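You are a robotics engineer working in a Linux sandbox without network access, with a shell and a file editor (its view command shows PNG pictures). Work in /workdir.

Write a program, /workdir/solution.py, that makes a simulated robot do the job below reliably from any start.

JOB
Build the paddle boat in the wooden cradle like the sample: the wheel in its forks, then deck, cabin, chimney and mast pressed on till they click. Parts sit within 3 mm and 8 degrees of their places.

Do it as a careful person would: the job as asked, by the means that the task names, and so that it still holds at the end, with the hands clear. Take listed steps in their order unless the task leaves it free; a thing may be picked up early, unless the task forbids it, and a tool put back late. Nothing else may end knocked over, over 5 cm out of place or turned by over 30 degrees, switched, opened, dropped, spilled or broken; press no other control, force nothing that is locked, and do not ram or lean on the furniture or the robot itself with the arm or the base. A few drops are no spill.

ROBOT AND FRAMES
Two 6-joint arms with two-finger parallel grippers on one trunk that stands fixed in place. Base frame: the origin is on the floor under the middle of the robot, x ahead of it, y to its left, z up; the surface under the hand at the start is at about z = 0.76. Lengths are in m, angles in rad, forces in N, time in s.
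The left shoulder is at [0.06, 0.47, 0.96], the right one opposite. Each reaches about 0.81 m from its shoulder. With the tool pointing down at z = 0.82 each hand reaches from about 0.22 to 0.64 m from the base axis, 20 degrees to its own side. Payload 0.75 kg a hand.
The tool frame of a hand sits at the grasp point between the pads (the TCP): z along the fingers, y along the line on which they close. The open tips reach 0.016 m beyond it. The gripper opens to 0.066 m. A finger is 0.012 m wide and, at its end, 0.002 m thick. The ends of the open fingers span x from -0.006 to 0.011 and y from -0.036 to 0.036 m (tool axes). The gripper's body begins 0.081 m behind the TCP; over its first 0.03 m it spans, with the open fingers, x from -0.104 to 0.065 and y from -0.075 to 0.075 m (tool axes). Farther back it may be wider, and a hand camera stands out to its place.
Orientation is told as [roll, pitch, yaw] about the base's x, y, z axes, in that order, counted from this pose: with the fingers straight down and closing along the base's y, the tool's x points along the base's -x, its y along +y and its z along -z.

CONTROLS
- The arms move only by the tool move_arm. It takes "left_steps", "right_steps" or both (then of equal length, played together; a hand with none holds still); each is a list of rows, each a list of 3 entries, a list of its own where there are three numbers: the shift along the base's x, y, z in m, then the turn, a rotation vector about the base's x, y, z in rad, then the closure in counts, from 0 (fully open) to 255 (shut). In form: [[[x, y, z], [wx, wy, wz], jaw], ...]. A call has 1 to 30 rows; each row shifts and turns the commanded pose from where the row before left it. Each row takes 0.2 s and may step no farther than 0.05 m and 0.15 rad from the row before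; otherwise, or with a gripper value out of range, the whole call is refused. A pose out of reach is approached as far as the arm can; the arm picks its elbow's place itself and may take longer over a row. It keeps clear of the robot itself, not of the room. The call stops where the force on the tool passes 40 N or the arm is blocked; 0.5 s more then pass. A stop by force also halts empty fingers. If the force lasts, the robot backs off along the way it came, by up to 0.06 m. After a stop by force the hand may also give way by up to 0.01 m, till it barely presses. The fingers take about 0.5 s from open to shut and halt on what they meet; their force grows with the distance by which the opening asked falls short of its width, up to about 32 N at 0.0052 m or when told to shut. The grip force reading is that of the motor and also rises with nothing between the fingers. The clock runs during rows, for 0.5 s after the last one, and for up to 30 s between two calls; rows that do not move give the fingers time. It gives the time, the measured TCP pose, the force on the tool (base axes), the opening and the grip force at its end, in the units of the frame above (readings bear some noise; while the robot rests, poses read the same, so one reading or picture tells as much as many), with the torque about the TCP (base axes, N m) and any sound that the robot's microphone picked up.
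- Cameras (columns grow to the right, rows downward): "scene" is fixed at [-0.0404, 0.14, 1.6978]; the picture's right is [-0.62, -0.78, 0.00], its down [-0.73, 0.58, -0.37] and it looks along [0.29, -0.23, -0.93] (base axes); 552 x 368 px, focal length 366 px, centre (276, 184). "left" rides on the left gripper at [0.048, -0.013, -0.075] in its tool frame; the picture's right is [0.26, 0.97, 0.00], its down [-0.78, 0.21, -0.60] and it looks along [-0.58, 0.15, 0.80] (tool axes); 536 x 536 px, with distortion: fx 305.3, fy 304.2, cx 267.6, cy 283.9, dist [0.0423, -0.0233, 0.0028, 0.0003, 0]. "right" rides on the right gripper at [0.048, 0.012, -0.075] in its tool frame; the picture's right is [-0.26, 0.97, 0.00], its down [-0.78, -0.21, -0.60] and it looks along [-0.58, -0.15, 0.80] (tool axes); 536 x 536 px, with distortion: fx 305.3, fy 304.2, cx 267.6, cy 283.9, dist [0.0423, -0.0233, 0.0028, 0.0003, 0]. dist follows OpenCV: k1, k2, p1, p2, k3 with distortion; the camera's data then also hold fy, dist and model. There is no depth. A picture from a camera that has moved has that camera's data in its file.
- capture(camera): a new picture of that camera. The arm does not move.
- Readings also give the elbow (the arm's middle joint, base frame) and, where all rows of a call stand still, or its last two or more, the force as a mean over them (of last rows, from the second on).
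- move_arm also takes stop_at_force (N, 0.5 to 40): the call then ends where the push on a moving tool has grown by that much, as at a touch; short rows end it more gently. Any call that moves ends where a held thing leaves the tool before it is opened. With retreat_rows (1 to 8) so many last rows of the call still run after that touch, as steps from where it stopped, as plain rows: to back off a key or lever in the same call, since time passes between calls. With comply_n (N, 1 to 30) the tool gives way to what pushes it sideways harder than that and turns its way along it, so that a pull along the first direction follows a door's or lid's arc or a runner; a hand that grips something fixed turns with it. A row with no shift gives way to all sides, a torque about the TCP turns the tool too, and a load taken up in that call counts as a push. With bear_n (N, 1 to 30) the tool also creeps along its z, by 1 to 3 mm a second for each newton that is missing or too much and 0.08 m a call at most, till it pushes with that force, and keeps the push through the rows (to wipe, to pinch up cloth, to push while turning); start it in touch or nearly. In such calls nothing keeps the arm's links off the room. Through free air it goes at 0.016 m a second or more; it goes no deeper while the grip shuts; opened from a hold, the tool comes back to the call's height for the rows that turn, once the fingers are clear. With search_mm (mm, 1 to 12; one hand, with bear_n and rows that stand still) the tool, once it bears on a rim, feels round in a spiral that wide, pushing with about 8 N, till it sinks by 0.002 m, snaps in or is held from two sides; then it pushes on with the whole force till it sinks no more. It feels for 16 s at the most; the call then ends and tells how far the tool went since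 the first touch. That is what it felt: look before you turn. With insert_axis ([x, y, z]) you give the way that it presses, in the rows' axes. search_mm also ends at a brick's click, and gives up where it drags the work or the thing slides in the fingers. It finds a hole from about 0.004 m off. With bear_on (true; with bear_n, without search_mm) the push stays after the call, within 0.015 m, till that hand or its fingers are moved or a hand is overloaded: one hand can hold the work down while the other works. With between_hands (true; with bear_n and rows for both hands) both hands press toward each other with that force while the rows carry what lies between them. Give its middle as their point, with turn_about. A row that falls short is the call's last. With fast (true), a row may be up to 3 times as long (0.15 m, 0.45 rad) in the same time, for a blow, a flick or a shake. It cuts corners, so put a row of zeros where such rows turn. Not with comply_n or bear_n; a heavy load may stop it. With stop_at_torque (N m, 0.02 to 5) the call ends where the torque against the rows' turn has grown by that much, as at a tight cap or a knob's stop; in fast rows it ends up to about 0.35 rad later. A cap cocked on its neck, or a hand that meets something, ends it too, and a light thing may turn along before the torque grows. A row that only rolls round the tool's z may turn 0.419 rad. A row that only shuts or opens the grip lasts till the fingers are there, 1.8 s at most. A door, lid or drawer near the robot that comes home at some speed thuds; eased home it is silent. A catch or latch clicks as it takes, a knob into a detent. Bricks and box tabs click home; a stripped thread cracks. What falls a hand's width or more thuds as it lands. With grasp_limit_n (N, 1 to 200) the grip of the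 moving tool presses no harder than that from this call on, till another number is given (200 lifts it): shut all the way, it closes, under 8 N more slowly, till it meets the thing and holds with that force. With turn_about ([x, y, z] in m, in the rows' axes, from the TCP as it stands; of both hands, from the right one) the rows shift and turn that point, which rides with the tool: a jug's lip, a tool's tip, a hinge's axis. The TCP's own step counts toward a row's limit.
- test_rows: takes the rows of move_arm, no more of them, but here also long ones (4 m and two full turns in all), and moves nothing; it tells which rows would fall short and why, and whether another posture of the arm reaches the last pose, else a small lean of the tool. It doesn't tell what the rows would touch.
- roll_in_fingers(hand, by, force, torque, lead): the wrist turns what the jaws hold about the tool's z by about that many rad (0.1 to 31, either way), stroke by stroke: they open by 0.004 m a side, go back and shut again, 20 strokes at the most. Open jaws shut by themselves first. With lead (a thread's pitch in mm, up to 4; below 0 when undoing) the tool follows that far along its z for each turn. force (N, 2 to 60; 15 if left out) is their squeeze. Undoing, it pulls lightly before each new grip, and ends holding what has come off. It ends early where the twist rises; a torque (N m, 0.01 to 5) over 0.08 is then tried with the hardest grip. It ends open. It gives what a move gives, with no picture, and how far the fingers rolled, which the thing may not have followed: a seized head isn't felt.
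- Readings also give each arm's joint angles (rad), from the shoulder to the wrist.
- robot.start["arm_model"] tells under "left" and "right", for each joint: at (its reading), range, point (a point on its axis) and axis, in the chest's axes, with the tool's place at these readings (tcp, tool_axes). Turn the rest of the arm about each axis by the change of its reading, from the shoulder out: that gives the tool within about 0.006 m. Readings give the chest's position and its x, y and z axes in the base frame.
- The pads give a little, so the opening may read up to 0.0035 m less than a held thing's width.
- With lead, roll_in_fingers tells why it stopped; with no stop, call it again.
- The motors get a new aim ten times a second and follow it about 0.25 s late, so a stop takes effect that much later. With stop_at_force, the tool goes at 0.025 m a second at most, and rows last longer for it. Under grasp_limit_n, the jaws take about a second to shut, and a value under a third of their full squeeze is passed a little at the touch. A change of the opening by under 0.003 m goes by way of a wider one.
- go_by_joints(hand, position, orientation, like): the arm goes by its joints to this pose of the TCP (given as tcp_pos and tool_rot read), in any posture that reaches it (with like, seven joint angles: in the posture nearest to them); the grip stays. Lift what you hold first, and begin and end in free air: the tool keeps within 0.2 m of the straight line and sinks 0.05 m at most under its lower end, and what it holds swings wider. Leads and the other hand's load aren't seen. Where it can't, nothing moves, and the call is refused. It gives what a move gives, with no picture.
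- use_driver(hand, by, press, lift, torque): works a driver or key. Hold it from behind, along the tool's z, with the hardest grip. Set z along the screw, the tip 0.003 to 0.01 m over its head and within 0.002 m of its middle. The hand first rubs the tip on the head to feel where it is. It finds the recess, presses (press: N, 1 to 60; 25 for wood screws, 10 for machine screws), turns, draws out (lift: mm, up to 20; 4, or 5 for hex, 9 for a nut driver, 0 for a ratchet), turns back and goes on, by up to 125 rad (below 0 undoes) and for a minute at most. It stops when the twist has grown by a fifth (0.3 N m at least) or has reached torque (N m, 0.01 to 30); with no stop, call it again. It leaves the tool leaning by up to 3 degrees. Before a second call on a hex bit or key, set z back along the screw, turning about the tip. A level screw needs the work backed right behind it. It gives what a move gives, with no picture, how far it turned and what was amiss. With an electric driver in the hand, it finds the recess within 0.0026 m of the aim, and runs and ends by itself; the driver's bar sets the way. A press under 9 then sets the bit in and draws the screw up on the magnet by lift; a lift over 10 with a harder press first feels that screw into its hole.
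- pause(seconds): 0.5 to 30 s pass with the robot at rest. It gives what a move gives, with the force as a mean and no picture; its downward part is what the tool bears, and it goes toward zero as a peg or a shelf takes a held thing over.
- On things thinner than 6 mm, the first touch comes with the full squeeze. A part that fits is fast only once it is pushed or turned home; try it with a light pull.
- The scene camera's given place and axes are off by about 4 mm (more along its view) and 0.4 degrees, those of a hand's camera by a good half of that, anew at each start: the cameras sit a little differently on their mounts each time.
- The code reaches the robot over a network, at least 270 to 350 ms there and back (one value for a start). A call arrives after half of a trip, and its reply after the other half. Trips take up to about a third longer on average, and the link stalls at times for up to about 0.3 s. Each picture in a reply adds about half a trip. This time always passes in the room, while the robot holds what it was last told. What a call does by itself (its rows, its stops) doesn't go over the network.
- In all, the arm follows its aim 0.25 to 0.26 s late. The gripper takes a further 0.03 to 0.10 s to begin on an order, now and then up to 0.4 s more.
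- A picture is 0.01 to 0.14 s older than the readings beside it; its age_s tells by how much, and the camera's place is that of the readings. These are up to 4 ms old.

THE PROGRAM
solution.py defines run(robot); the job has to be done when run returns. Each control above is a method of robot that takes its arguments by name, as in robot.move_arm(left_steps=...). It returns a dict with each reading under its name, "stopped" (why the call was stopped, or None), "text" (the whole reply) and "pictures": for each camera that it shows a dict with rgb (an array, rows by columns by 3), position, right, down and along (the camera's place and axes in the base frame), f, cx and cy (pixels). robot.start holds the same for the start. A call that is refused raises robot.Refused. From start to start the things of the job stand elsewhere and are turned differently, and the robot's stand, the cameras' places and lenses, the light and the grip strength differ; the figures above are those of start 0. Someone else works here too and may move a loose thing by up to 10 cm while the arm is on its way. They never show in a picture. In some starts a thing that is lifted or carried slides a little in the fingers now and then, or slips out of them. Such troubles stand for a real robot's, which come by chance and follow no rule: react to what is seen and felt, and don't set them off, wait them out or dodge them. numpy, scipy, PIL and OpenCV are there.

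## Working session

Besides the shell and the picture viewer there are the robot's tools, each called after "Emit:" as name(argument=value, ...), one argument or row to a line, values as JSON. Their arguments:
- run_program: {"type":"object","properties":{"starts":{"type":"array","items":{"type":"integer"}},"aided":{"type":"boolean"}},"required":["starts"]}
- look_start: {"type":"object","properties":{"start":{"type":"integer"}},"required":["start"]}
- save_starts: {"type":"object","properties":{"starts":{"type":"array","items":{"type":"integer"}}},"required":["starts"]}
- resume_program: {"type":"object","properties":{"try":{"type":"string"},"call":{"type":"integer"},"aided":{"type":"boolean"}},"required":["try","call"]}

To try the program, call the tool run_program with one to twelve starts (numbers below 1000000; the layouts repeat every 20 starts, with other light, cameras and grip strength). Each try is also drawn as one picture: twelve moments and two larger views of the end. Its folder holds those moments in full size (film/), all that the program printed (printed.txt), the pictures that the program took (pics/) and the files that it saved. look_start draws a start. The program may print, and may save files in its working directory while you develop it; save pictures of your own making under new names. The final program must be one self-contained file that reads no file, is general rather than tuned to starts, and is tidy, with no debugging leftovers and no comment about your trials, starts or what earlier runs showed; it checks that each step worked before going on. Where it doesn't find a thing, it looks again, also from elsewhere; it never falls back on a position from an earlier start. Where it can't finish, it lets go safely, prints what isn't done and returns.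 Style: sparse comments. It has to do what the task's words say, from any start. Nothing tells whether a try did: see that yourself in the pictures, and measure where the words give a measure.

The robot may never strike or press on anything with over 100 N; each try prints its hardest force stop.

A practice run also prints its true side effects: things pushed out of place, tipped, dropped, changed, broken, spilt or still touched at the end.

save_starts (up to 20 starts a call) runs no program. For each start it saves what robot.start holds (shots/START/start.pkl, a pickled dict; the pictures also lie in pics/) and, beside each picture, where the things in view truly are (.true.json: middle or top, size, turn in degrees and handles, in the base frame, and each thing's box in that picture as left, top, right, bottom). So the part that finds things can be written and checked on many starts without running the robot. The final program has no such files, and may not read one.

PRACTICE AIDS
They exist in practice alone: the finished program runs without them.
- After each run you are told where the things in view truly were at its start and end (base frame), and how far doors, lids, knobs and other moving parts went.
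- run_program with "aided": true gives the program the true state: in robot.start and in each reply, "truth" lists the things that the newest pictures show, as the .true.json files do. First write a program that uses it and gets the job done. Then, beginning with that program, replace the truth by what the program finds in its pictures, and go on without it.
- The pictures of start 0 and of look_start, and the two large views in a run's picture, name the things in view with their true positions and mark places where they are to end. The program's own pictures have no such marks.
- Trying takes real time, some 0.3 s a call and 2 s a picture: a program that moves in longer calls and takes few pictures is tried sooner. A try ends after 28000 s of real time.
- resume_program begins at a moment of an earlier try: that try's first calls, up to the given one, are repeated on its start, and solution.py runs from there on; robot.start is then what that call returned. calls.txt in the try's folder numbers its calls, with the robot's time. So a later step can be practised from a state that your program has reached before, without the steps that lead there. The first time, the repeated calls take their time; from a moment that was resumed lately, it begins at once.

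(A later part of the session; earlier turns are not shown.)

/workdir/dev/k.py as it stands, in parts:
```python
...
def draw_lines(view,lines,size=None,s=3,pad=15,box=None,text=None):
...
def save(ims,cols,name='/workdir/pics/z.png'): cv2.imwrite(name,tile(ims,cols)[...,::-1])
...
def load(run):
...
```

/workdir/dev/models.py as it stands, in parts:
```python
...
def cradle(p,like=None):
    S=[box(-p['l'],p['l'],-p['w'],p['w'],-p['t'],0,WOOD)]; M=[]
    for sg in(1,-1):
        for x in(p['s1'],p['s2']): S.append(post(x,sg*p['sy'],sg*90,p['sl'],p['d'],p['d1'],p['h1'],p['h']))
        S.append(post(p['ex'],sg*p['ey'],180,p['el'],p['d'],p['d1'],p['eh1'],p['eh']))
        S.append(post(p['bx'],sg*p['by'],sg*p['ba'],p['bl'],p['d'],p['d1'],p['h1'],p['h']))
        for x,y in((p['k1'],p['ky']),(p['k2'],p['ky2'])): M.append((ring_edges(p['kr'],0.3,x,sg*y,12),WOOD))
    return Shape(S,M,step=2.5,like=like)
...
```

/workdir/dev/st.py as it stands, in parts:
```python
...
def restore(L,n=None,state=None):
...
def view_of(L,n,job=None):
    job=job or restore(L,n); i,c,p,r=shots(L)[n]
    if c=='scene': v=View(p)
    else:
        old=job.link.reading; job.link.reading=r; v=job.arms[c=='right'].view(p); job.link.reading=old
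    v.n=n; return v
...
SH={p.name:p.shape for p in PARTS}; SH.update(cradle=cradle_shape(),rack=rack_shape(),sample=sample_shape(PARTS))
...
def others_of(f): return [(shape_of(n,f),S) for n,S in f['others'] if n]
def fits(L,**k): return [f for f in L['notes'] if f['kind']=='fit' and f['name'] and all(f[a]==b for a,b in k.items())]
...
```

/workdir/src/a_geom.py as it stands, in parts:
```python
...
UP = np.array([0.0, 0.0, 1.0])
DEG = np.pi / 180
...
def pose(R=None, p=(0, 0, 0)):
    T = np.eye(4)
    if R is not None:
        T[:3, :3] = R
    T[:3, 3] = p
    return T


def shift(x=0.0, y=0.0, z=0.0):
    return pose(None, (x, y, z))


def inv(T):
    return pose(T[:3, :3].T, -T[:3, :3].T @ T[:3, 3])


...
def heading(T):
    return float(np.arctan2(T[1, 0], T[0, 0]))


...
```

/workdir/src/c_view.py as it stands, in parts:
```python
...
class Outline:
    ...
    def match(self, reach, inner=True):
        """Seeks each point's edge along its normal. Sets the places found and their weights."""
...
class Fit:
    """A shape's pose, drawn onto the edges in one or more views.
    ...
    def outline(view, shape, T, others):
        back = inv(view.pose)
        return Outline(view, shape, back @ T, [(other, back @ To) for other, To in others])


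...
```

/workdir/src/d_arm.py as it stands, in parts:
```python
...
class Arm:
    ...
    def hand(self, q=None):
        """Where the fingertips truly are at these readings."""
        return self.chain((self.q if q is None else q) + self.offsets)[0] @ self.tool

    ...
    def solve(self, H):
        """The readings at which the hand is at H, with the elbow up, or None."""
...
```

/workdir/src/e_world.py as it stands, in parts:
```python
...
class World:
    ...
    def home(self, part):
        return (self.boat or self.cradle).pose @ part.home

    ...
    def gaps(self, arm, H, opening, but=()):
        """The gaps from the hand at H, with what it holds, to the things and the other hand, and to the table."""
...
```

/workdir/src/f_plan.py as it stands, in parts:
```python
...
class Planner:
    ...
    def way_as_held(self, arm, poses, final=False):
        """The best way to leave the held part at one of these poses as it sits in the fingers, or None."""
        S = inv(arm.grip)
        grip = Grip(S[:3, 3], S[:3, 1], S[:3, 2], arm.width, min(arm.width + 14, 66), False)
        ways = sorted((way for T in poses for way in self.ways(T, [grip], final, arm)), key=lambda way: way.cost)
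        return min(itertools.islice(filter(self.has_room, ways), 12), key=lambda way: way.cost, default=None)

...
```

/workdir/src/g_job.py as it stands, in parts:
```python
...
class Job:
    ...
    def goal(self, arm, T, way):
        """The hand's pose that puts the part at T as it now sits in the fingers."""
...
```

```bash
cd /workdir; cat src/g_job.py; cat dev/st.py dev/t6.py dev/k.py
```

```text
# ---------------------------------------------------------------- the job

# How far above its place a part begins to go in, and how finely it is aimed (mm, tilt and turn in degrees).
ENTRY = {"hull": 8.0, "wheel": 10.0, "deck": 6.0, "cabin": 4.6, "chimney": 5.5, "mast": 5.5}
FINENESS = {"hull": (1.0, 1.5, 0.8), "wheel": (0.6, 2.0, 1.5), "deck": (0.6, 1.2, 0.6), "cabin": (0.5, 1.8, 1.5),
            "chimney": (0.4, 2.0, 6.0), "mast": (0.35, 1.8, 2.5)}
# Where shut fingertips press a part home, in its own frame.
TOPS = {"deck": [(8, 0, 0), (38, 0, 0), (42, 16, 0), (42, -16, 0), (64, 0, 0), (-24, 19, 0), (-24, -19, 0)],
        "cabin": [(0, 0, 29.5)], "chimney": [(0, 0, 38.3)], "mast": [(0, 0, 60.4)]}
FORCES = (4, 8, 12, 17, 23, 30)
ORIGIN = np.zeros(3)
MOST_TROUBLES = 2


def fineness(mm, tilt, turn):
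    return firmness((mm, mm, 0.1), (tilt, tilt, turn))


class Job:
    def __init__(self, robot):
        self.link = Link(robot)
        self.arms = [Arm(self.link, side) for side in ("left", "right")]
        self.world = World(self.link, self.arms)
        self.surveyed = False

    # -------- finding things

    def sweep(self, points):
        """Pictures from above these points of the table."""
        world, views = self.world, []
        for arm in self.arms:
            for point in points:
                if world.nearest_arm(np.r_[point, TABLE]) is arm:
                    views += world.views_of(arm, np.r_[point, TABLE], 310, 1)
        return views

    def survey(self):
        world, pictures = self.world, self.link.robot.start["pictures"]
        first = [arm.view(pictures[arm.side]) for arm in self.arms]
        for arm, view in zip(self.arms, first):
            arm.fit_mount([view])
        scene = world.scene()
        for thing in world.things[:3]:
            world.locate_roughly(thing, [scene])
        views = self.sweep([(350, 300), (350, 80), (350, -280), (350, -80)])
        for arm, view in zip(self.arms, first):
            arm.fit_mount([view] + [v for v in views if v.arm is arm])
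        for thing in world.things[:3]:
            if thing.pose is None:
                world.locate_roughly(thing, [v.arm.place_view(v) for v in views])
        if world.cradle.pose is None:
            raise Trouble("the cradle is nowhere to be seen")
        for arm in self.arms[::-1]:
            close = world.views_of(arm, world.cradle.middle(), 200, 5, spread=True)
            if not world.calibrate(arm, close):
                raise Trouble("the cradle cannot be measured")
            views += close[:2]
        views = [world.place_scene(scene)] + [v.arm.place_view(v) for v in views]
        for thing in (world.sample, world.rack):
            world.locate_roughly(thing, views[:1])
        for thing in world.parts:
            world.locate_roughly(thing, views)
        world.note_table(views[:5])
        self.surveyed = True

    def inspect(self, part):
        """Looks closely at where the part is thought to be. Tells whether it is there."""
        world, middle = self.world, part.middle()
        views = world.views_of(world.nearest_arm(middle), middle, 135 + 0.8 * part.shape.radius, 2, [part])
        if not views or not world.identify(part, views):
            return False
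        for other in world.placed([part]):
            if other.stay is None and not other.in_place and other is not world.sample:
                if distance(other.shape, other.pose, part.shape, part.pose) < 30:
                    world.identify(other, [v.arm.place_view(v) for v in views], 30)
        return True

    def find(self, part):
        world = self.world
        if part.pose is not None and self.inspect(part):
            return
        grid = list(itertools.product((280, 480), range(-330, 450, 150)))
        for look in (lambda: [world.scene()], lambda: self.sweep(grid)):
            dbg("  seeking", part.name)
            part.pose, part.stay = None, None
            for T in world.likely_poses(part, look())[:3]:
                part.pose = T
                if self.inspect(part):
                    return
        part.pose = None
        raise Trouble(f"the {part.name} is nowhere to be seen")

    def confirm(self, arm, part):
        """The pose of a part that the hand is coming to."""
        before = part.pose
        T = self.world.refit(part, arm.view())
        if T is None or not self.world.alike(part, T, before, 5, 10):
            part.stay = None
            raise Trouble(f"the {part.name} is not where it was")
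        return T

    def check_grip(self, arm):
        view, before = arm.view(), arm.grip
        if not self.world.measure_grip(arm, view):
            raise Trouble(f"the {arm.held.name} is not in the fingers as it was")
        dbg(*(("  grip changed", mmdeg(gap(arm.grip, before))) if not self.world.alike(arm.held, arm.grip, before, 1, 2) else ()))
        return view

    def base(self, view):
        """The pose of the boat, or of the empty cradle, as the view shows it; None if too little of it is seen."""
        world = self.world
        T = world.refit(world.cradle, view)
        return world.refit(world.boat, view) if world.boat else T

    # -------- taking and leaving

    def close_on(self, arm, part, T, grip):
        arm.set_jaw(0)
        if abs(arm.width - grip.width) > 3.5 + 0.05 * grip.width:
            raise Trouble(f"the fingers missed the {part.name}")
        arm.held, arm.grip = part, inv(arm.hand()) @ T

    def pick(self, part, way):
        world, arm, firm = self.world, way.arm, fineness(0.9, 2.0, 2.0)
        world.park(world.other(arm))
        world.travel(arm, way.hand @ shift(z=-BACK), way.opening)
        held = inv(part.pose) @ way.hand
        H = self.confirm(arm, part) @ held
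        arm.line(H @ shift(z=-28))
        T = self.confirm(arm, part)
        H = T @ held
        arm.line(shift(z=9) @ H)
        arm.poise(H, ORIGIN, firm, 9)
        for attempt in range(4):
            arm.creep(arm.trim(H, ORIGIN, firm, [1])[0], [1])
            if abs(gap(arm.hand(), H)[2]) < 0.9 + 0.2 * attempt:
                break
        dbg("  at grip", attempt, mmdeg(gap(arm.hand(), H)))
        self.close_on(arm, part, T, way.grip)
        part.pose, part.stay = None, None
        arm.line(shift(z=35) @ arm.hand())
        self.check_grip(arm)

    def let_go(self, arm, opening):
        part, T = arm.held, arm.hand() @ arm.grip
        part.pose, arm.held = T, None
        arm.set_jaw(opening, relax=True)
        arm.back_off(BACK)

    def goal(self, arm, T, way):
        """The hand's pose that puts the part at T as it now sits in the fingers."""
        H = T @ way.twin @ inv(arm.grip)
        if arm.held.round:
            axis = T[:3, 2]
            spin = rot(axis * (rotvec(way.hand[:3, :3] @ H[:3, :3].T) @ axis))
            H = pose(spin, T[:3, 3] - spin @ T[:3, 3]) @ H
        return H

    def lay_down(self, arm, way, measure=True):
        firm = fineness(3, 1.0, 4)
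        self.world.travel(arm, shift(z=25) @ self.goal(arm, way.pose, way))
        if measure:
            self.check_grip(arm)
        H = self.goal(arm, way.pose, way)
        arm.line(shift(z=9) @ H)
        arm.poise(H, ORIGIN, firm, 9)
        arm.follow([arm.trim(shift(z=z) @ H, ORIGIN, firm, [1])[0] for z in (5, 2, 0, -1.5)], 0)
        self.let_go(arm, way.opening)

    def hand_over(self, giver, way, T, twin):
        world, part, taker = self.world, giver.held, way.arm
        held = twin @ way.grip.pose
        world.travel(giver, T @ inv(giver.grip))
        self.check_grip(giver)
        T = giver.hand() @ giver.grip
        world.travel(taker, T @ held @ shift(z=-BACK), way.grip.opening)
        for back in (24, 0):
            others = [(hand_shape(round(giver.width)), giver.hand())]
            fit = Fit([taker.view()], part.shape, T, firmness(2.5, 0.7), (16, 11, 7, 5, 3, 2), others)
            dbg("  other hand sees", mmdeg(gap(fit.pose, T)), fit.share, fit.count)
            if fit.share < 0.5 or fit.count < 14:
                raise Trouble(f"the {part.name} is not seen in the other hand")
            T = fit.pose
            taker.line(T @ held @ shift(z=-back), 8)
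        dbg("  taker at", mmdeg(gap(taker.hand(), T @ held)))
        self.close_on(taker, part, T, way.grip)
        giver.held = None
        giver.set_jaw(giver.width + 14)
        giver.back_off(BACK)
        world.park(giver)
        self.check_grip(taker)

    # -------- fitting

    def look_past(self, arm, H):
        """Measures the boat from beside the place, where a long part in the hand does not hide it."""
        world = self.world
        across = world.cradle.pose[:3, 1]
        beside = [shift(*(40 * UP + side * 62 * across)) @ H for side in (1, -1)]
        beside = [B for B in beside if arm.solve(B) is not None and world.gaps(arm, B, arm.width)[0] > 12]
        for B in sorted(beside, key=lambda B: arm.strain(arm.solve(B)) - world.gaps(arm, B, arm.width)[0] / 30):
            world.travel(arm, B)
            if self.base(self.check_grip(arm)) is not None:
                return
        raise Trouble("the place for the part is not as it was")

    def line_up(self, arm, way):
        """Brings the held part to rest over its place. Gives the hand's pose at home and the point that goes in."""
        world, part = self.world, arm.held
        entry, firm = ENTRY[part.name], fineness(*FINENESS[part.name])
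        long = part in (world.hull, world.deck)
        if long:
            self.look_past(arm, self.goal(arm, world.home(part), way))
        world.travel(arm, shift(z=entry + 16) @ self.goal(arm, world.home(part), way))
        for look in range(5):
            base = self.base(self.check_grip(arm))
            if base is None and not long:
                raise Trouble("the boat is not where it was")
            H = self.goal(arm, world.home(part) if base is None else base @ part.home, way)
            point = apply(arm.grip, (0, 0, -entry * (part in (world.chimney, world.mast))))
            miss = arm.trim(shift(z=entry) @ H, point, firm, [1])[1]
            dbg("  look", miss)
            if look and miss < 1.3 + 0.1 * look:
                break
            arm.poise(shift(z=entry) @ H, point, firm, 8)
        return H, point

    def insert(self, arm, H, point):
        """Lowers the held part into its place and presses it till it clicks. Tells whether it went in."""
        world, part, latched = self.world, arm.held, self.link.latched
        entry, firm = ENTRY[part.name], fineness(*FINENESS[part.name])
        path = [arm.trim(shift(z=entry + z) @ H, point, firm, [1])[0] for z in (4, 1, -1.5)]
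        path += [arm.trim(shift(z=z) @ H, point, firm, [1, 3, 4, 5])[0] for z in np.linspace(entry - 3, -1, 3)]
        arm.follow(path, 0)
        for force in FORCES:
            high = (apply(arm.hand(), point) - apply(H, point))[2]
            dbg("  down", np.round(apply(arm.hand(), point) - apply(H, point), 1), self.link.reading[arm.side + "_force"], force)
            if self.link.latched > latched or (part.name not in TOPS and high < 2):
                return True
            if force > 17 or (force > 8 and (high > entry - 1.5 or part in (world.hull, world.wheel, world.deck))):
                break
            arm.send([arm.push(point, force)] * 3)
        if self.link.latched == latched and part in (world.cabin, world.chimney, world.mast):
            arm.feel(15, 4)
            dbg("  felt", np.round(apply(arm.hand(), point) - apply(H, point), 1), self.link.reading[arm.side + "_force"])
        if self.link.latched > latched:
            return True
        if world.boat:
            world.grow_boat(world.boat.pose)
        base = self.base(self.check_grip(arm))
        home = world.home(part) if base is None else base @ part.home
        dbg("  seen", mmdeg(gap(arm.hand() @ arm.grip, home)))
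        return (part.middle(arm.hand() @ arm.grip) - part.middle(home))[2] < entry - 1.7

    def fit_on(self, arm):
        world, part = self.world, arm.held
        for _ in range(5):
            way = Planner(world, part).way_as_held(arm, [world.home(part)], True)
            if way is None:
                raise Trouble(f"the {part.name} cannot be fitted as it sits in the fingers")
            if self.insert(arm, *self.line_up(arm, way)):
                self.let_go(arm, way.opening)
                return self.check_fit(arm, part)
            arm.line(shift(z=20) @ arm.hand(), 6)
        raise Trouble(f"the {part.name} does not go in")

    def check_fit(self, arm, part):
        """Looks whether the part that was just let go sits in its place."""
        world, start = self.world, part.pose
        if world.boat:
            world.grow_boat(world.boat.pose)
        views = [arm.view()] + world.views_of(arm, part.middle(), 150 + part.shape.radius / 2, 1, world.parts,
                                              before=[arm.hand()])
        fit = Fit(views, part.shape, start, firmness(2, 3), (8, 5, 3, 2), world.in_front(part))
        part.pose = fit.pose
        if fit.share > 0.55:
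            world.begin_stay(part, fit.pose)
        for view in views:
            self.base(arm.place_view(view))
        fit = Fit([arm.place_view(v) for v in views], part.shape, fit.pose, firmness(2, 3), (4, 3, 2), world.in_front(part))
        dbg(" ", part.name, "sits", mmdeg(gap(inv(world.home(part)) @ fit.pose, np.eye(4))), fit.share, "latched", self.link.latched)
        lowered = shift(z=-np.clip((fit.pose - world.home(part))[2, 3], 0, 2.5 * (part.name in TOPS))) @ fit.pose
        if fit.share < 0.55 or not world.alike(part, lowered, world.home(part), 2.8, 7):
            part.stay = None
            raise Trouble(f"the {part.name} does not sit in its place")
        part.in_place = True
        world.grow_boat(fit.pose if part is world.hull else world.boat.pose)

    def thumb(self, part):
        """Presses on a part that is in its place with shut fingertips, till it clicks."""
        world = self.world
        firm = fineness(0.6 if part is world.mast else 1.2, 2.5, 5)
        ways = []
        for top, turn, lean in itertools.product(TOPS[part.name], range(0, 360, 30), (0, 12, -12, 25, -25)):
            S = pose(attitude(turn * DEG, lean * DEG), top)
            room = min(world.room(hand_shape(0), shift(z=z) @ part.pose @ S, [part, world.hull]) for z in (0, 20))
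            for arm in self.arms if room > 3 else ():
                effort = Planner.effort(arm, part.pose @ S)
                if effort is not None:
                    ways.append((effort + (lean / 15) ** 2 + 9 * max(0, 1 - room / 8) + abs(top[0] - 8) / 20, arm, S))
        if not ways:
            raise Trouble(f"neither hand can press on the {part.name}")
        _, arm, S = min(ways, key=lambda way: way[0])
        world.park(world.other(arm))
        world.travel(arm, shift(z=30) @ part.pose @ S, 0)
        self.base(arm.view())
        H, latched = part.pose @ S, self.link.latched
        arm.poise(H, ORIGIN, firm, 10)
        arm.follow([arm.trim(shift(z=z) @ H, ORIGIN, firm, [1])[0] for z in (6, 3, 1, -1)], 0)
        for force in FORCES:
            dbg("  thumb", part.name, np.round(gap(arm.hand(), H)[:3], 1), self.link.reading[arm.side + "_force"], force)
            if self.link.latched == latched:
                arm.send([arm.push(ORIGIN, force)] * 3)
        arm.line(shift(z=35) @ arm.hand(), 8)
        world.grow_boat(world.boat.pose)

    def latch(self):
        """Presses the fitted parts, the latest first, till as many clicks hold as there are parts that click."""
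        parts = [p for p in self.world.parts[::-1] if p.in_place and p.name in TOPS]
        for part in parts[:1] + parts:
            if self.link.latched < len(parts):
                self.thumb(part)
        self.link.latched = len(parts)

    # -------- the whole

    def carry_out(self, part, plan):
        dbg(part.name, plan.pick.arm.side, plan.end.arm.side, plan.end.final, round(plan.cost, 1))
        self.pick(part, plan.pick)
        if plan.meeting:
            self.hand_over(plan.pick.arm, plan.end, *plan.meeting)
        if plan.end.final:
            self.fit_on(plan.end.arm)
        else:
            self.lay_down(plan.end.arm, plan.end)

    def step(self):
        """Does the next thing that is to be done. Tells whether there was one."""
        world = self.world
        if not self.surveyed:
            self.survey()
        self.latch()
        loose = [part for part in world.parts if not part.in_place]
        for part in loose[1:]:
            if part.pose is not None and distance(part.shape, part.pose, BERTH, world.cradle.pose) < 15:
                if part.stay is None:
                    self.find(part)
                if world.on_cradle(part):
                    self.carry_out(part, Planner(world, part).plan(aside=True))
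                    return True
        for part in loose[:1]:
            self.find(part)
            self.carry_out(part, Planner(world, part).plan())
        return bool(loose)

    def free_hands(self):
        """After a trouble: puts down what is still held, and lifts the hands clear."""
        world = self.world
        for arm in self.arms:
            part = arm.held
            if part and arm.width < 2:
                part.pose, arm.held = shift(z=TABLE + 15 - part.middle(arm.hand() @ arm.grip)[2]) @ arm.hand() @ arm.grip, None
            if not arm.held and arm.jaw == 255:
                arm.set_jaw(arm.width + 14)
            if min(world.gaps(arm, arm.hand(), arm.width)) < 25:
                arm.back_off(40)
        for arm in self.arms:
            if arm.held:
                world.park(world.other(arm))
                self.lay_down(arm, Planner(world, arm.held).way_down(arm), measure=False)

    def build(self):
        troubles, tidy = 0, True
        for _ in range(80):
            try:
                if not tidy:
                    self.free_hands()
                tidy = True
                if troubles > MOST_TROUBLES or not self.step():
                    for arm in self.arms:
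                        self.world.park(arm)
                    break
            except Trouble as why:
                print(why)
                troubles, tidy = troubles + 1, False
        missing = [part.name for part in self.world.parts if not part.in_place]
        print("Not fitted: " + ", ".join(missing) if missing else "The boat is built.")


def run(robot):
    Job(robot).build()
"""python st.py RUN "range(a,b)" size cols [full]: draws the fits that the run itself made"""
from k import *
def restore(L,n=None,state=None):
    s=state or next(x for x in L['notes'] if x['kind']=='state' and x['n']==n)
    job=Job(Still(L)); W=job.world; W.table=s['table']
    job.link.reading=next((r for name,_,r in L['log'][:s['at']][::-1] if name!='capture' and not isinstance(r,str)),L['start'])
    for t in W.things:
        t.pose,stay,t.in_place=s['things'][t.name]
        if stay: t.stay=Stay(t.pose,firmness(.5,.3)); W.stays.append(t.stay)
    if s['boat'] is not None: W.grow_boat(s['boat'])
    for a in W.arms:
        for k_,v in s['arms'][a.side].items(): setattr(a,k_,v)
        a.held=next((p for p in W.parts if p.name==a.held),None)
    return job
def view_of(L,n,job=None):
    job=job or restore(L,n); i,c,p,r=shots(L)[n]
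    if c=='scene': v=View(p)
    else:
        old=job.link.reading; job.link.reading=r; v=job.arms[c=='right'].view(p); job.link.reading=old
    v.n=n; return v
PARTS=make_parts(); _B={}
SH={p.name:p.shape for p in PARTS}; SH.update(cradle=cradle_shape(),rack=rack_shape(),sample=sample_shape(PARTS))
def shape_of(name,f):
    if name!='boat': return SH.get(name)
    key=tuple(f['boat_parts'])
    if key not in _B: _B[key]=joined([(p.shape,p.home) for p in PARTS if p.colours[0] in key])
    return _B[key]
def others_of(f): return [(shape_of(n,f),S) for n,S in f['others'] if n]
def fits(L,**k): return [f for f in L['notes'] if f['kind']=='fit' and f['name'] and all(f[a]==b for a,b in k.items())]
def show(L,pics,size=300,cols=5,full=False,only=None):
    ims=[]
    for n in pics:
        if n>=len(shots(L)): break
        last={}; v=view_of(L,n)
        for f in fits(L):
            for m,P in f['views']:
                if m==n and (only is None or f['name'] in only):
                    o=last.get(f['name'])
                    if not o or f['caller']!=o[0]['caller'] or f['share']>=o[0]['share']: last[f['name']]=(f,P)
        lines=[]
        for f,P in last.values():
            v.pose=P; lines.append(Fit.outline(v,shape_of(f['name'],f),f['pose'],others_of(f)).match(2.5))
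        ims.append(draw_lines(v,lines,size,text=f'{n} '+' '.join(f"{k_[:3]} {f['share']:.2f}/{f['count']}" for k_,(f,_) in last.items()),box=(0,0,v.width,v.height) if full or not last else None))
    save(ims,cols)
if __name__=='__main__':
    a=sys.argv; show(load(a[1]),eval('list('+a[2]+')'),int(a[3]),int(a[4]),'full' in a,[x for x in a[5:] if x!='full'] or None)
from k import *
class R:
    def __init__(s,n): s.start=start(n)
def true_world(n):
    r=R(n); link=Link(r); arms=[Arm(link,s) for s in('left','right')]; W=World(link,arms); T=truth(n); v=View(r.start['pictures']['scene'])
    b=np.array(T['boat']['centre'])*1000; Rz=rot_z(-np.pi/2)
    W.sample.pose=W.sample.resting(Rz,b[0],b[1],TABLE); W.cradle.pose=pose(Rz,(b[0]-130,b[1]-63.5,770)); W.rack.pose=pose(Rz,(b[0]-80,b[1]-302,773.6))
    W.locate_roughly(W.rack,[v]) or setattr(W.rack,'pose',pose(Rz,(b[0]-80,b[1]-302,773.6)))
    for p in W.parts:
        if p.name not in T: W.locate_roughly(p,[v]); continue
        t=T[p.name]; c=np.array(t['centre'])*1000
        R0=p.rests[1 if p is W.chimney and t['tilt']>45 else 0]
        if p in(W.mast,W.wheel):
            cs=W.candidates(v,p,c,50)
            Rr=cs[0][1][:3,:3] if cs and p is W.wheel else rot_z(heading(cs[0][1]@inv(pose(R0))) if cs else 0)@R0
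        else: Rr=rot_z(t['yaw']*DEG)@R0
        p.pose=p.resting(Rr,c[0],c[1],t['foot_top_z'][0]*1000 if p is not W.mast else (770 if c[2]>771 else 760))
    W.note_table([v]); W.table[:]=np.maximum(W.table,0)
    return W
def say(w): return f"{w.arm.side[0]}{np.degrees(np.arccos(-w.hand[2,2])):.0f}/{w.arm.solve(w.hand)[2]:.1f}"
if __name__=='__main__':
  for n in eval(sys.argv[1]):
    W=true_world(n); out=[]; t0=time.time()
    def do(p,aside=False):
        for k in range(3):
            try: pl=Planner(W,p).plan(aside)
            except Trouble as e: out.append(p.name[:2]+' FAIL'); break
            out.append(f"{p.name[:2]} {say(pl.pick)}{'~' if pl.meeting else '>'}{say(pl.end)}{'' if pl.end.final else '_'}({pl.cost:.1f})")
            p.pose=pl.end.pose
            if aside: return
            if pl.end.final: break
        p.pose=W.home(p); p.in_place=True
    for p in W.parts[1:]:
        if p.pose is not None and W.on_cradle(p): do(p,True)
    for p in W.parts:
        if p.pose is not None: do(p)
    print(n,np.round(W.cradle.pose[:2,3]),' '.join(out),f'{time.time()-t0:.0f}s',flush=True)
import glob,os,pickle,json,sys,time
for _f in sorted(glob.glob('/workdir/src/*.py')):
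    exec(compile(open(_f).read(),_f,'exec'))
sys.path.insert(0,'/workdir/dev')
from zoom import tile
np.set_printoptions(precision=1,suppress=True,linewidth=200)
def draw(view,items,size=None,s=3,pad=15,box=None,others=(),text=None):
    lines=[Fit.outline(view,shape,T,list(others)+[o for o in items if o[0] is not shape]).match(2.5) for shape,T in items]
    return draw_lines(view,lines,size,s,pad,box,text)
def draw_lines(view,lines,size=None,s=3,pad=15,box=None,text=None):
    uv=np.concatenate([l.uv for l in lines]+[np.zeros((0,2))])
    if not len(uv): uv=np.array([[100.,100],[400,300]])
    lo=np.maximum(uv.min(0)-pad,0).astype(int); hi=np.minimum(uv.max(0)+pad,[view.width,view.height]).astype(int)
    if box is not None: lo,hi=np.array(box[:2]),np.array(box[2:])
    if size: s=size/max(hi-lo)
    im=cv2.resize(np.ascontiguousarray(view.raw[lo[1]:hi[1],lo[0]:hi[0]]),None,fx=s,fy=s,interpolation=cv2.INTER_CUBIC)
    for line in lines:
      for u,r,w,o in zip(line.uv,line.rim,line.weight,line.offset):
        q=(u-lo+.5)*s-.5; good=w>0.1 and abs(o)<1.2
        col=((0,255,255) if r else (255,255,255)) if good else ((255,0,255) if r else (0,0,0))
        cv2.circle(im,(int(q[0]*4),int(q[1]*4)),4 if s>1.5 else 2,col,-1,cv2.LINE_AA,2)
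    if text: cv2.putText(im,text,(3,12),0,0.42,(0,0,0),3); cv2.putText(im,text,(3,12),0,0.42,(255,255,0),1)
    return im
def save(ims,cols,name='/workdir/pics/z.png'): cv2.imwrite(name,tile(ims,cols)[...,::-1])
def start(n): return pickle.load(open(f'/workdir/shots/{n}/start.pkl','rb'))
def truth(n):
    T={}
    for c in('scene','left','right'):
        for t in json.load(open(f'/workdir/shots/{n}/pics/000_{c}.true.json'))['things']: T[t['name'].split()[-1]]=t
    return T
def load(run):
    d=(glob.glob(f'/workdir/runs/{run}')+glob.glob(f'/workdir/runs/{run}*'))[0]; L=pickle.load(open(d+'/log.pkl','rb')); L['dir']=d
    files=[f for f in sorted(glob.glob(d+'/pics/*.png'),key=lambda f:int(os.path.basename(f).split('_')[0])) if not os.path.basename(f).startswith('000')]
    caps=[(k['camera'],r) for n,k,r in L['log'] if n=='capture']
    assert len(files)==len(caps),(len(files),len(caps))
    for f,(c,r) in zip(files,caps):
        assert c in f
        r['pictures'][c]['rgb']=np.ascontiguousarray(cv2.imread(f)[...,::-1])
    return L
def shots(L):
    """(index, camera, picture, reading) of each capture"""
    out=[]; r=L['start']
    for i,(n,k,rep) in enumerate(L['log']):
        if n=='capture': out.append((i,k['camera'],rep['pictures'][k['camera']],r))
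        elif not isinstance(rep,str): r=rep
    return out
class Still:
    def __init__(s,L): s.start=L['start']
def residuals(W,thing=None):
    for st in W.stays:
        if thing is not None and st is not thing.stay: continue
        for arm,q,seen,w in st.sights:
            C=arm.hand(q)@arm.mount; r=gap(C@seen,st.pose); A=both_ways(C)
            print('  ',arm.side[0],np.round(r[:3],2),np.round(r[3:]/DEG,2),'chi2 %.1f'%(r@A@w@A.T@r))
np.set_printoptions(precision=2)
LOG=[]
def dbg(*a):
    a=[x for x in a if x is not None]
    if a and os.environ.get('DBG'): print(*[round(float(x),2) if isinstance(x,(float,np.floating)) else x for x in a])
def mmdeg(g): return np.round(g/[1,1,1,DEG,DEG,DEG],1)
if os.path.exists('/workdir/pics/z.png'): os.remove('/workdir/pics/z.png')

def dbg2(*a):
    if os.environ.get('DBG')=='2': dbg(*a)
```

```bash
cd /workdir; ls runs | tail -30; cat runs/023_start13/dbg.txt | head -40; cat runs/023_start13/printed.txt | head -20
```

```text
002_start1
003_start0
004_start2
005_start2
006_start2
008_start0
008_start3
008_start9
009_start8
010_start8
011_start8
012_start8
013_start8
014_start8
015_start2
015_start8
016_start12
016_start7
017_start12
018_start12
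019_start12
020_start12
020_start2
020_start7
020_start8
021_start7
022_start12
023_start12
023_start13
024_start12
[37/17] hull left left True 0.5
[46/19]   at grip 2 [-1.4 -2.9 -0.9 -0.3  0.1  0.3]
[49/20]   grip changed [-0.6 -1.9 -0.2  0.1 -0.3 -0.1]
[49/20] !! the place for the part is not as it was
[59/22] hull left left True 0.5
[67/24]   at grip 1 [ 1.3 -0.4  0.6 -0.2 -0.3 -0.2]
[70/25]   grip changed [-1.4  0.9 -0.2  0.5 -0.3  0.1]
[70/25] !! the place for the part is not as it was
[81/27] hull left left True 0.5
[91/29]   at grip 1 [ 0.6 -1.2  0.5 -0.3  0.   0. ]
[94/30]   grip changed [-0.9  0.3 -0.3  0.4 -0.2  0. ]
[94/30] !! the place for the part is not as it was
the place for the part is not as it was
the place for the part is not as it was
the place for the part is not as it was
Not fitted: hull, wheel, deck, cabin, chimney, mast
calls 102 pictures 30 real 165 cpu 34
```

```bash
cd /workdir/dev; cat > t8.py <<'E'
from st import *
L=load('023_start13')
s=next(x for x in L['notes'] if x['kind']=='trouble')
job=restore(L,state=s); W=job.world; arm=job.arms[0]
for t in W.things: print(t.name, None if t.pose is None else (np.round(t.pose[:3,3]), round(heading(t.pose)/DEG)))
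way=Planner(W,arm.held).way_as_held(arm,[W.home(arm.held)],True)
H=job.goal(arm,W.home(arm.held),way); print(H, arm.solve(H))
for side in (1,-1):
    B=shift(*(40*UP+side*62*W.cradle.pose[:3,1]))@H
    print(B[:3,3],arm.solve(B),W.gaps(arm,B,arm.width))
E
python t8.py; python - <<'E'
import cv2
im=cv2.imread('/workdir/runs/023_start13/pics/000_scene.png'); cv2.imwrite('/workdir/pics/z.png',cv2.resize(im,None,fx=2,fy=2))
E
```

```text
sample (array([512.,  76., 780.]), -90)
cradle (array([380.,  15., 770.]), -90)
rack (array([ 427., -227.,  774.]), 0)
hull None
wheel (array([435., 160., 779.]), 0)
deck (array([ 311., -192.,  760.]), -83)
cabin (array([483., -65., 790.]), -56)
chimney (array([292., -22., 766.]), 0)
mast (array([ 426., -153.,  766.]), 147)
[[ -0.     1.     0.   380.07]
 [  0.98   0.    -0.17  15.9 ]
 [ -0.17  -0.    -0.98 783.81]
 [  0.     0.     0.     1.  ]] [ 0.91  0.8   1.22  0.17  1.01 -0.72]
[442.06  15.91 823.99] [ 0.82  0.91  0.87  0.16  1.26 -0.78] (10.06800651550293, np.float64(50.378855539558685))
[318.07  15.88 823.63] [ 1.01  0.62  1.41  0.15  0.98 -0.61] (6.374214172363281, np.float64(50.01839581447473))
```

View /workdir/pics/z.png

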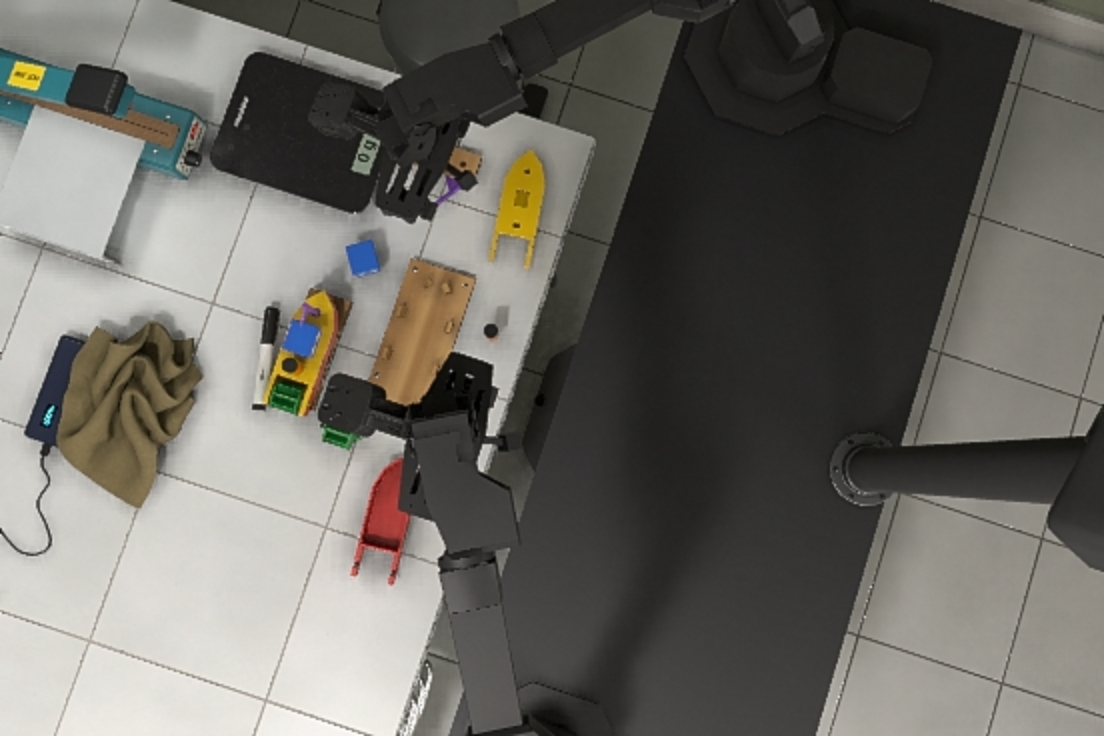

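```bash
cd /workdir/dev; cat > t8.py <<'E'
from st import *
ims=[]
for run in ('020_start12','020_start8','020_start7','020_start2'):
    L=load(run)
    last={}
    for f in fits(L,name='chimney',caller='measure_grip'):
        n=f['views'][0][0]
        if n not in last: last[n]=[f,f]
        if f['share']>last[n][1]['share']: last[n][1]=f
    g0=None
    for n,(f0,f) in last.items():
        job=restore(L,n); v=view_of(L,n,job); hand=v.arm.hand(v.q)
        if g0 is None: g0=inv(hand)@f0['start']; print(run,'first',np.round(g0[:3,3],1),np.round(g0[:3,2],2))
        g=inv(hand)@f['pose']; print('  ',n,np.round(g[:3,3]-g0[:3,3],1),np.round((g[:3,2]-g0[:3,2])/DEG,1),round(f['share'],2),f['count'])
        v.pose=f['views'][0][1]
        if len(ims)<12 and n in list(last)[:3]: ims.append(draw_lines(v,[Fit.outline(v,SH['chimney'],f['pose'],others_of(f)).match(2.5)],330,pad=30,text=str(n)))
save(ims,4)
E
python t8.py
```

```text
020_start12 first [ 4.9  3.5 18.9] [-0.33 -0.01 -0.94]
   65 [-0.2 -4.1 -1.8] [ 0.9  2.7 -0.3] 0.87 60
   66 [-0.6 -3.9 -0. ] [-0.1  1.3  0. ] 0.86 60
   67 [-1.4 -3.7  3.2] [-1.5  0.3  0.6] 0.89 63
   68 [-2.3 -3.6  2.8] [ 2.   0.3 -0.7] 0.83 50
   69 [-0.7 -3.9 -0. ] [ 0.1  0.9 -0. ] 0.81 57
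   70 [-1.4 -3.5  2.5] [-0.9  0.2  0.3] 0.85 60
020_start8 first [ 6.4  0.2 18.1] [-0.34 -0.   -0.94]
   63 [-0.4 -0.3  0.3] [-0.1  0.   0. ] 0.93 69
   64 [-1.  -0.1  2.9] [-1.   0.   0.4] 0.87 66
   65 [ 0.2 -0.3  0.8] [-0.5 -0.   0.2] 0.88 49
   66 [-0.2 -0.2 -1.1] [ 1.8  0.4 -0.6] 0.85 53
   67 [-0.3 -0.3 -0.9] [ 1.8  0.5 -0.6] 0.85 51
020_start7 first [ 6.8  1.1 18.6] [-0.34 -0.01 -0.94]
   64 [-0.6 -0.2  1.2] [-0.4 -0.3  0.2] 0.99 75
   65 [-0.2 -0.6  0.4] [-0.3  0.3  0.1] 0.96 73
   66 [-0.3 -0.6  0.3] [-0.3  0.2  0.1] 0.91 69
020_start2 first [11.4  0.  17.5] [-0.5  -0.   -0.86]
   60 [-0.2 -0.1  0.5] [-0.3  0.3  0.1] 0.94 83
   61 [ 0.3 -0.4  0.3] [-0.6  1.3  0.4] 0.81 73
   62 [ 0.6 -0.3 -0.4] [-0.5  0.9  0.3] 0.94 82
   63 [ 0.5 -0.2 -0.1] [-0.6  0.8  0.4] 0.91 80
   64 [ 0.5 -0.2 -0.4] [-0.4  0.8  0.3] 0.95 84
```

View /workdir/pics/z.png

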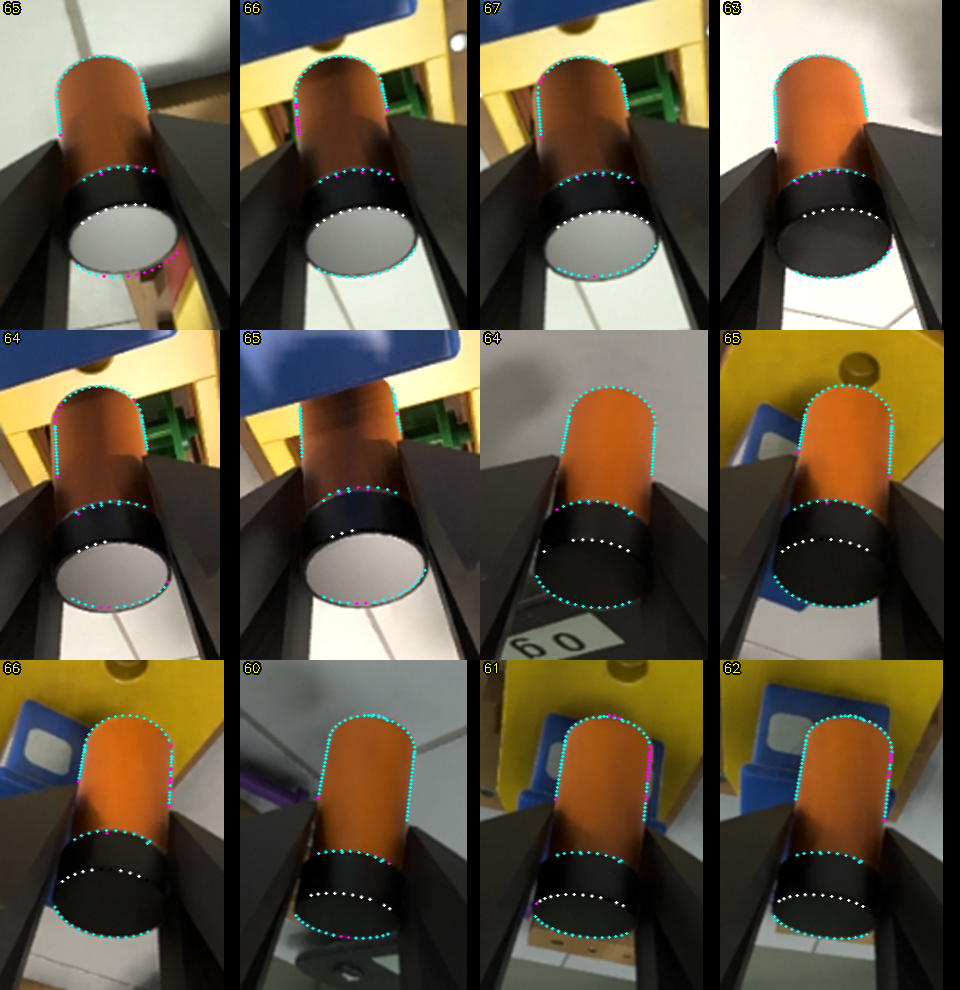

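```bash
cd /workdir/dev; grep -n -i "mast\|!!\|other hand\|taker" ../runs/020_start2/printed.txt | head -20; python - <<'E'
from st import *
L=load('020_start2')
print([ (f['views'][0][0],f['caller'],round(f['share'],2)) for f in fits(L,name='mast') if f['caller']!='identify'][:60])
E
```

```text
2:the mast is not seen in the other hand
3:there is no room to put the mast down
4:there is no room to put the mast down
5:there is no room to put the mast down
6:there is no room to put the mast down
7:there is no room to put the mast down
8:there is no room to put the mast down
9:there is no room to put the mast down
10:there is no room to put the mast down
11:there is no room to put the mast down
12:there is no room to put the mast down
13:there is no room to put the mast down
14:there is no room to put the mast down
15:there is no room to put the mast down
16:there is no room to put the mast down
17:there is no room to put the mast down
18:there is no room to put the mast down
19:there is no room to put the mast down
20:there is no room to put the mast down
21:there is no room to put the mast down
[(37, 'refit', 0.86), (38, 'refit', 0.91), (67, 'refit', 0.84), (68, 'refit', 0.94), (69, 'refit', 0.7), (70, 'refit', 0.71), (71, 'measure_grip', 0.8), (71, 'measure_grip', 0.81), (72, 'measure_grip', 0.7), (72, 'measure_grip', 0.76), (72, 'measure_grip', 0.74), (72, 'measure_grip', 0.76), (72, 'measure_grip', 0.5), (72, 'measure_grip', 0.4), (72, 'measure_grip', 0.54), (72, 'measure_grip', 0.68), (72, 'measure_grip', 0.68), (73, 'hand_over', 0.25)]
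```

```bash
cd /workdir/dev; python st.py 020_start2 "range(67,74)" 380 4
```

```text
(no output)
```

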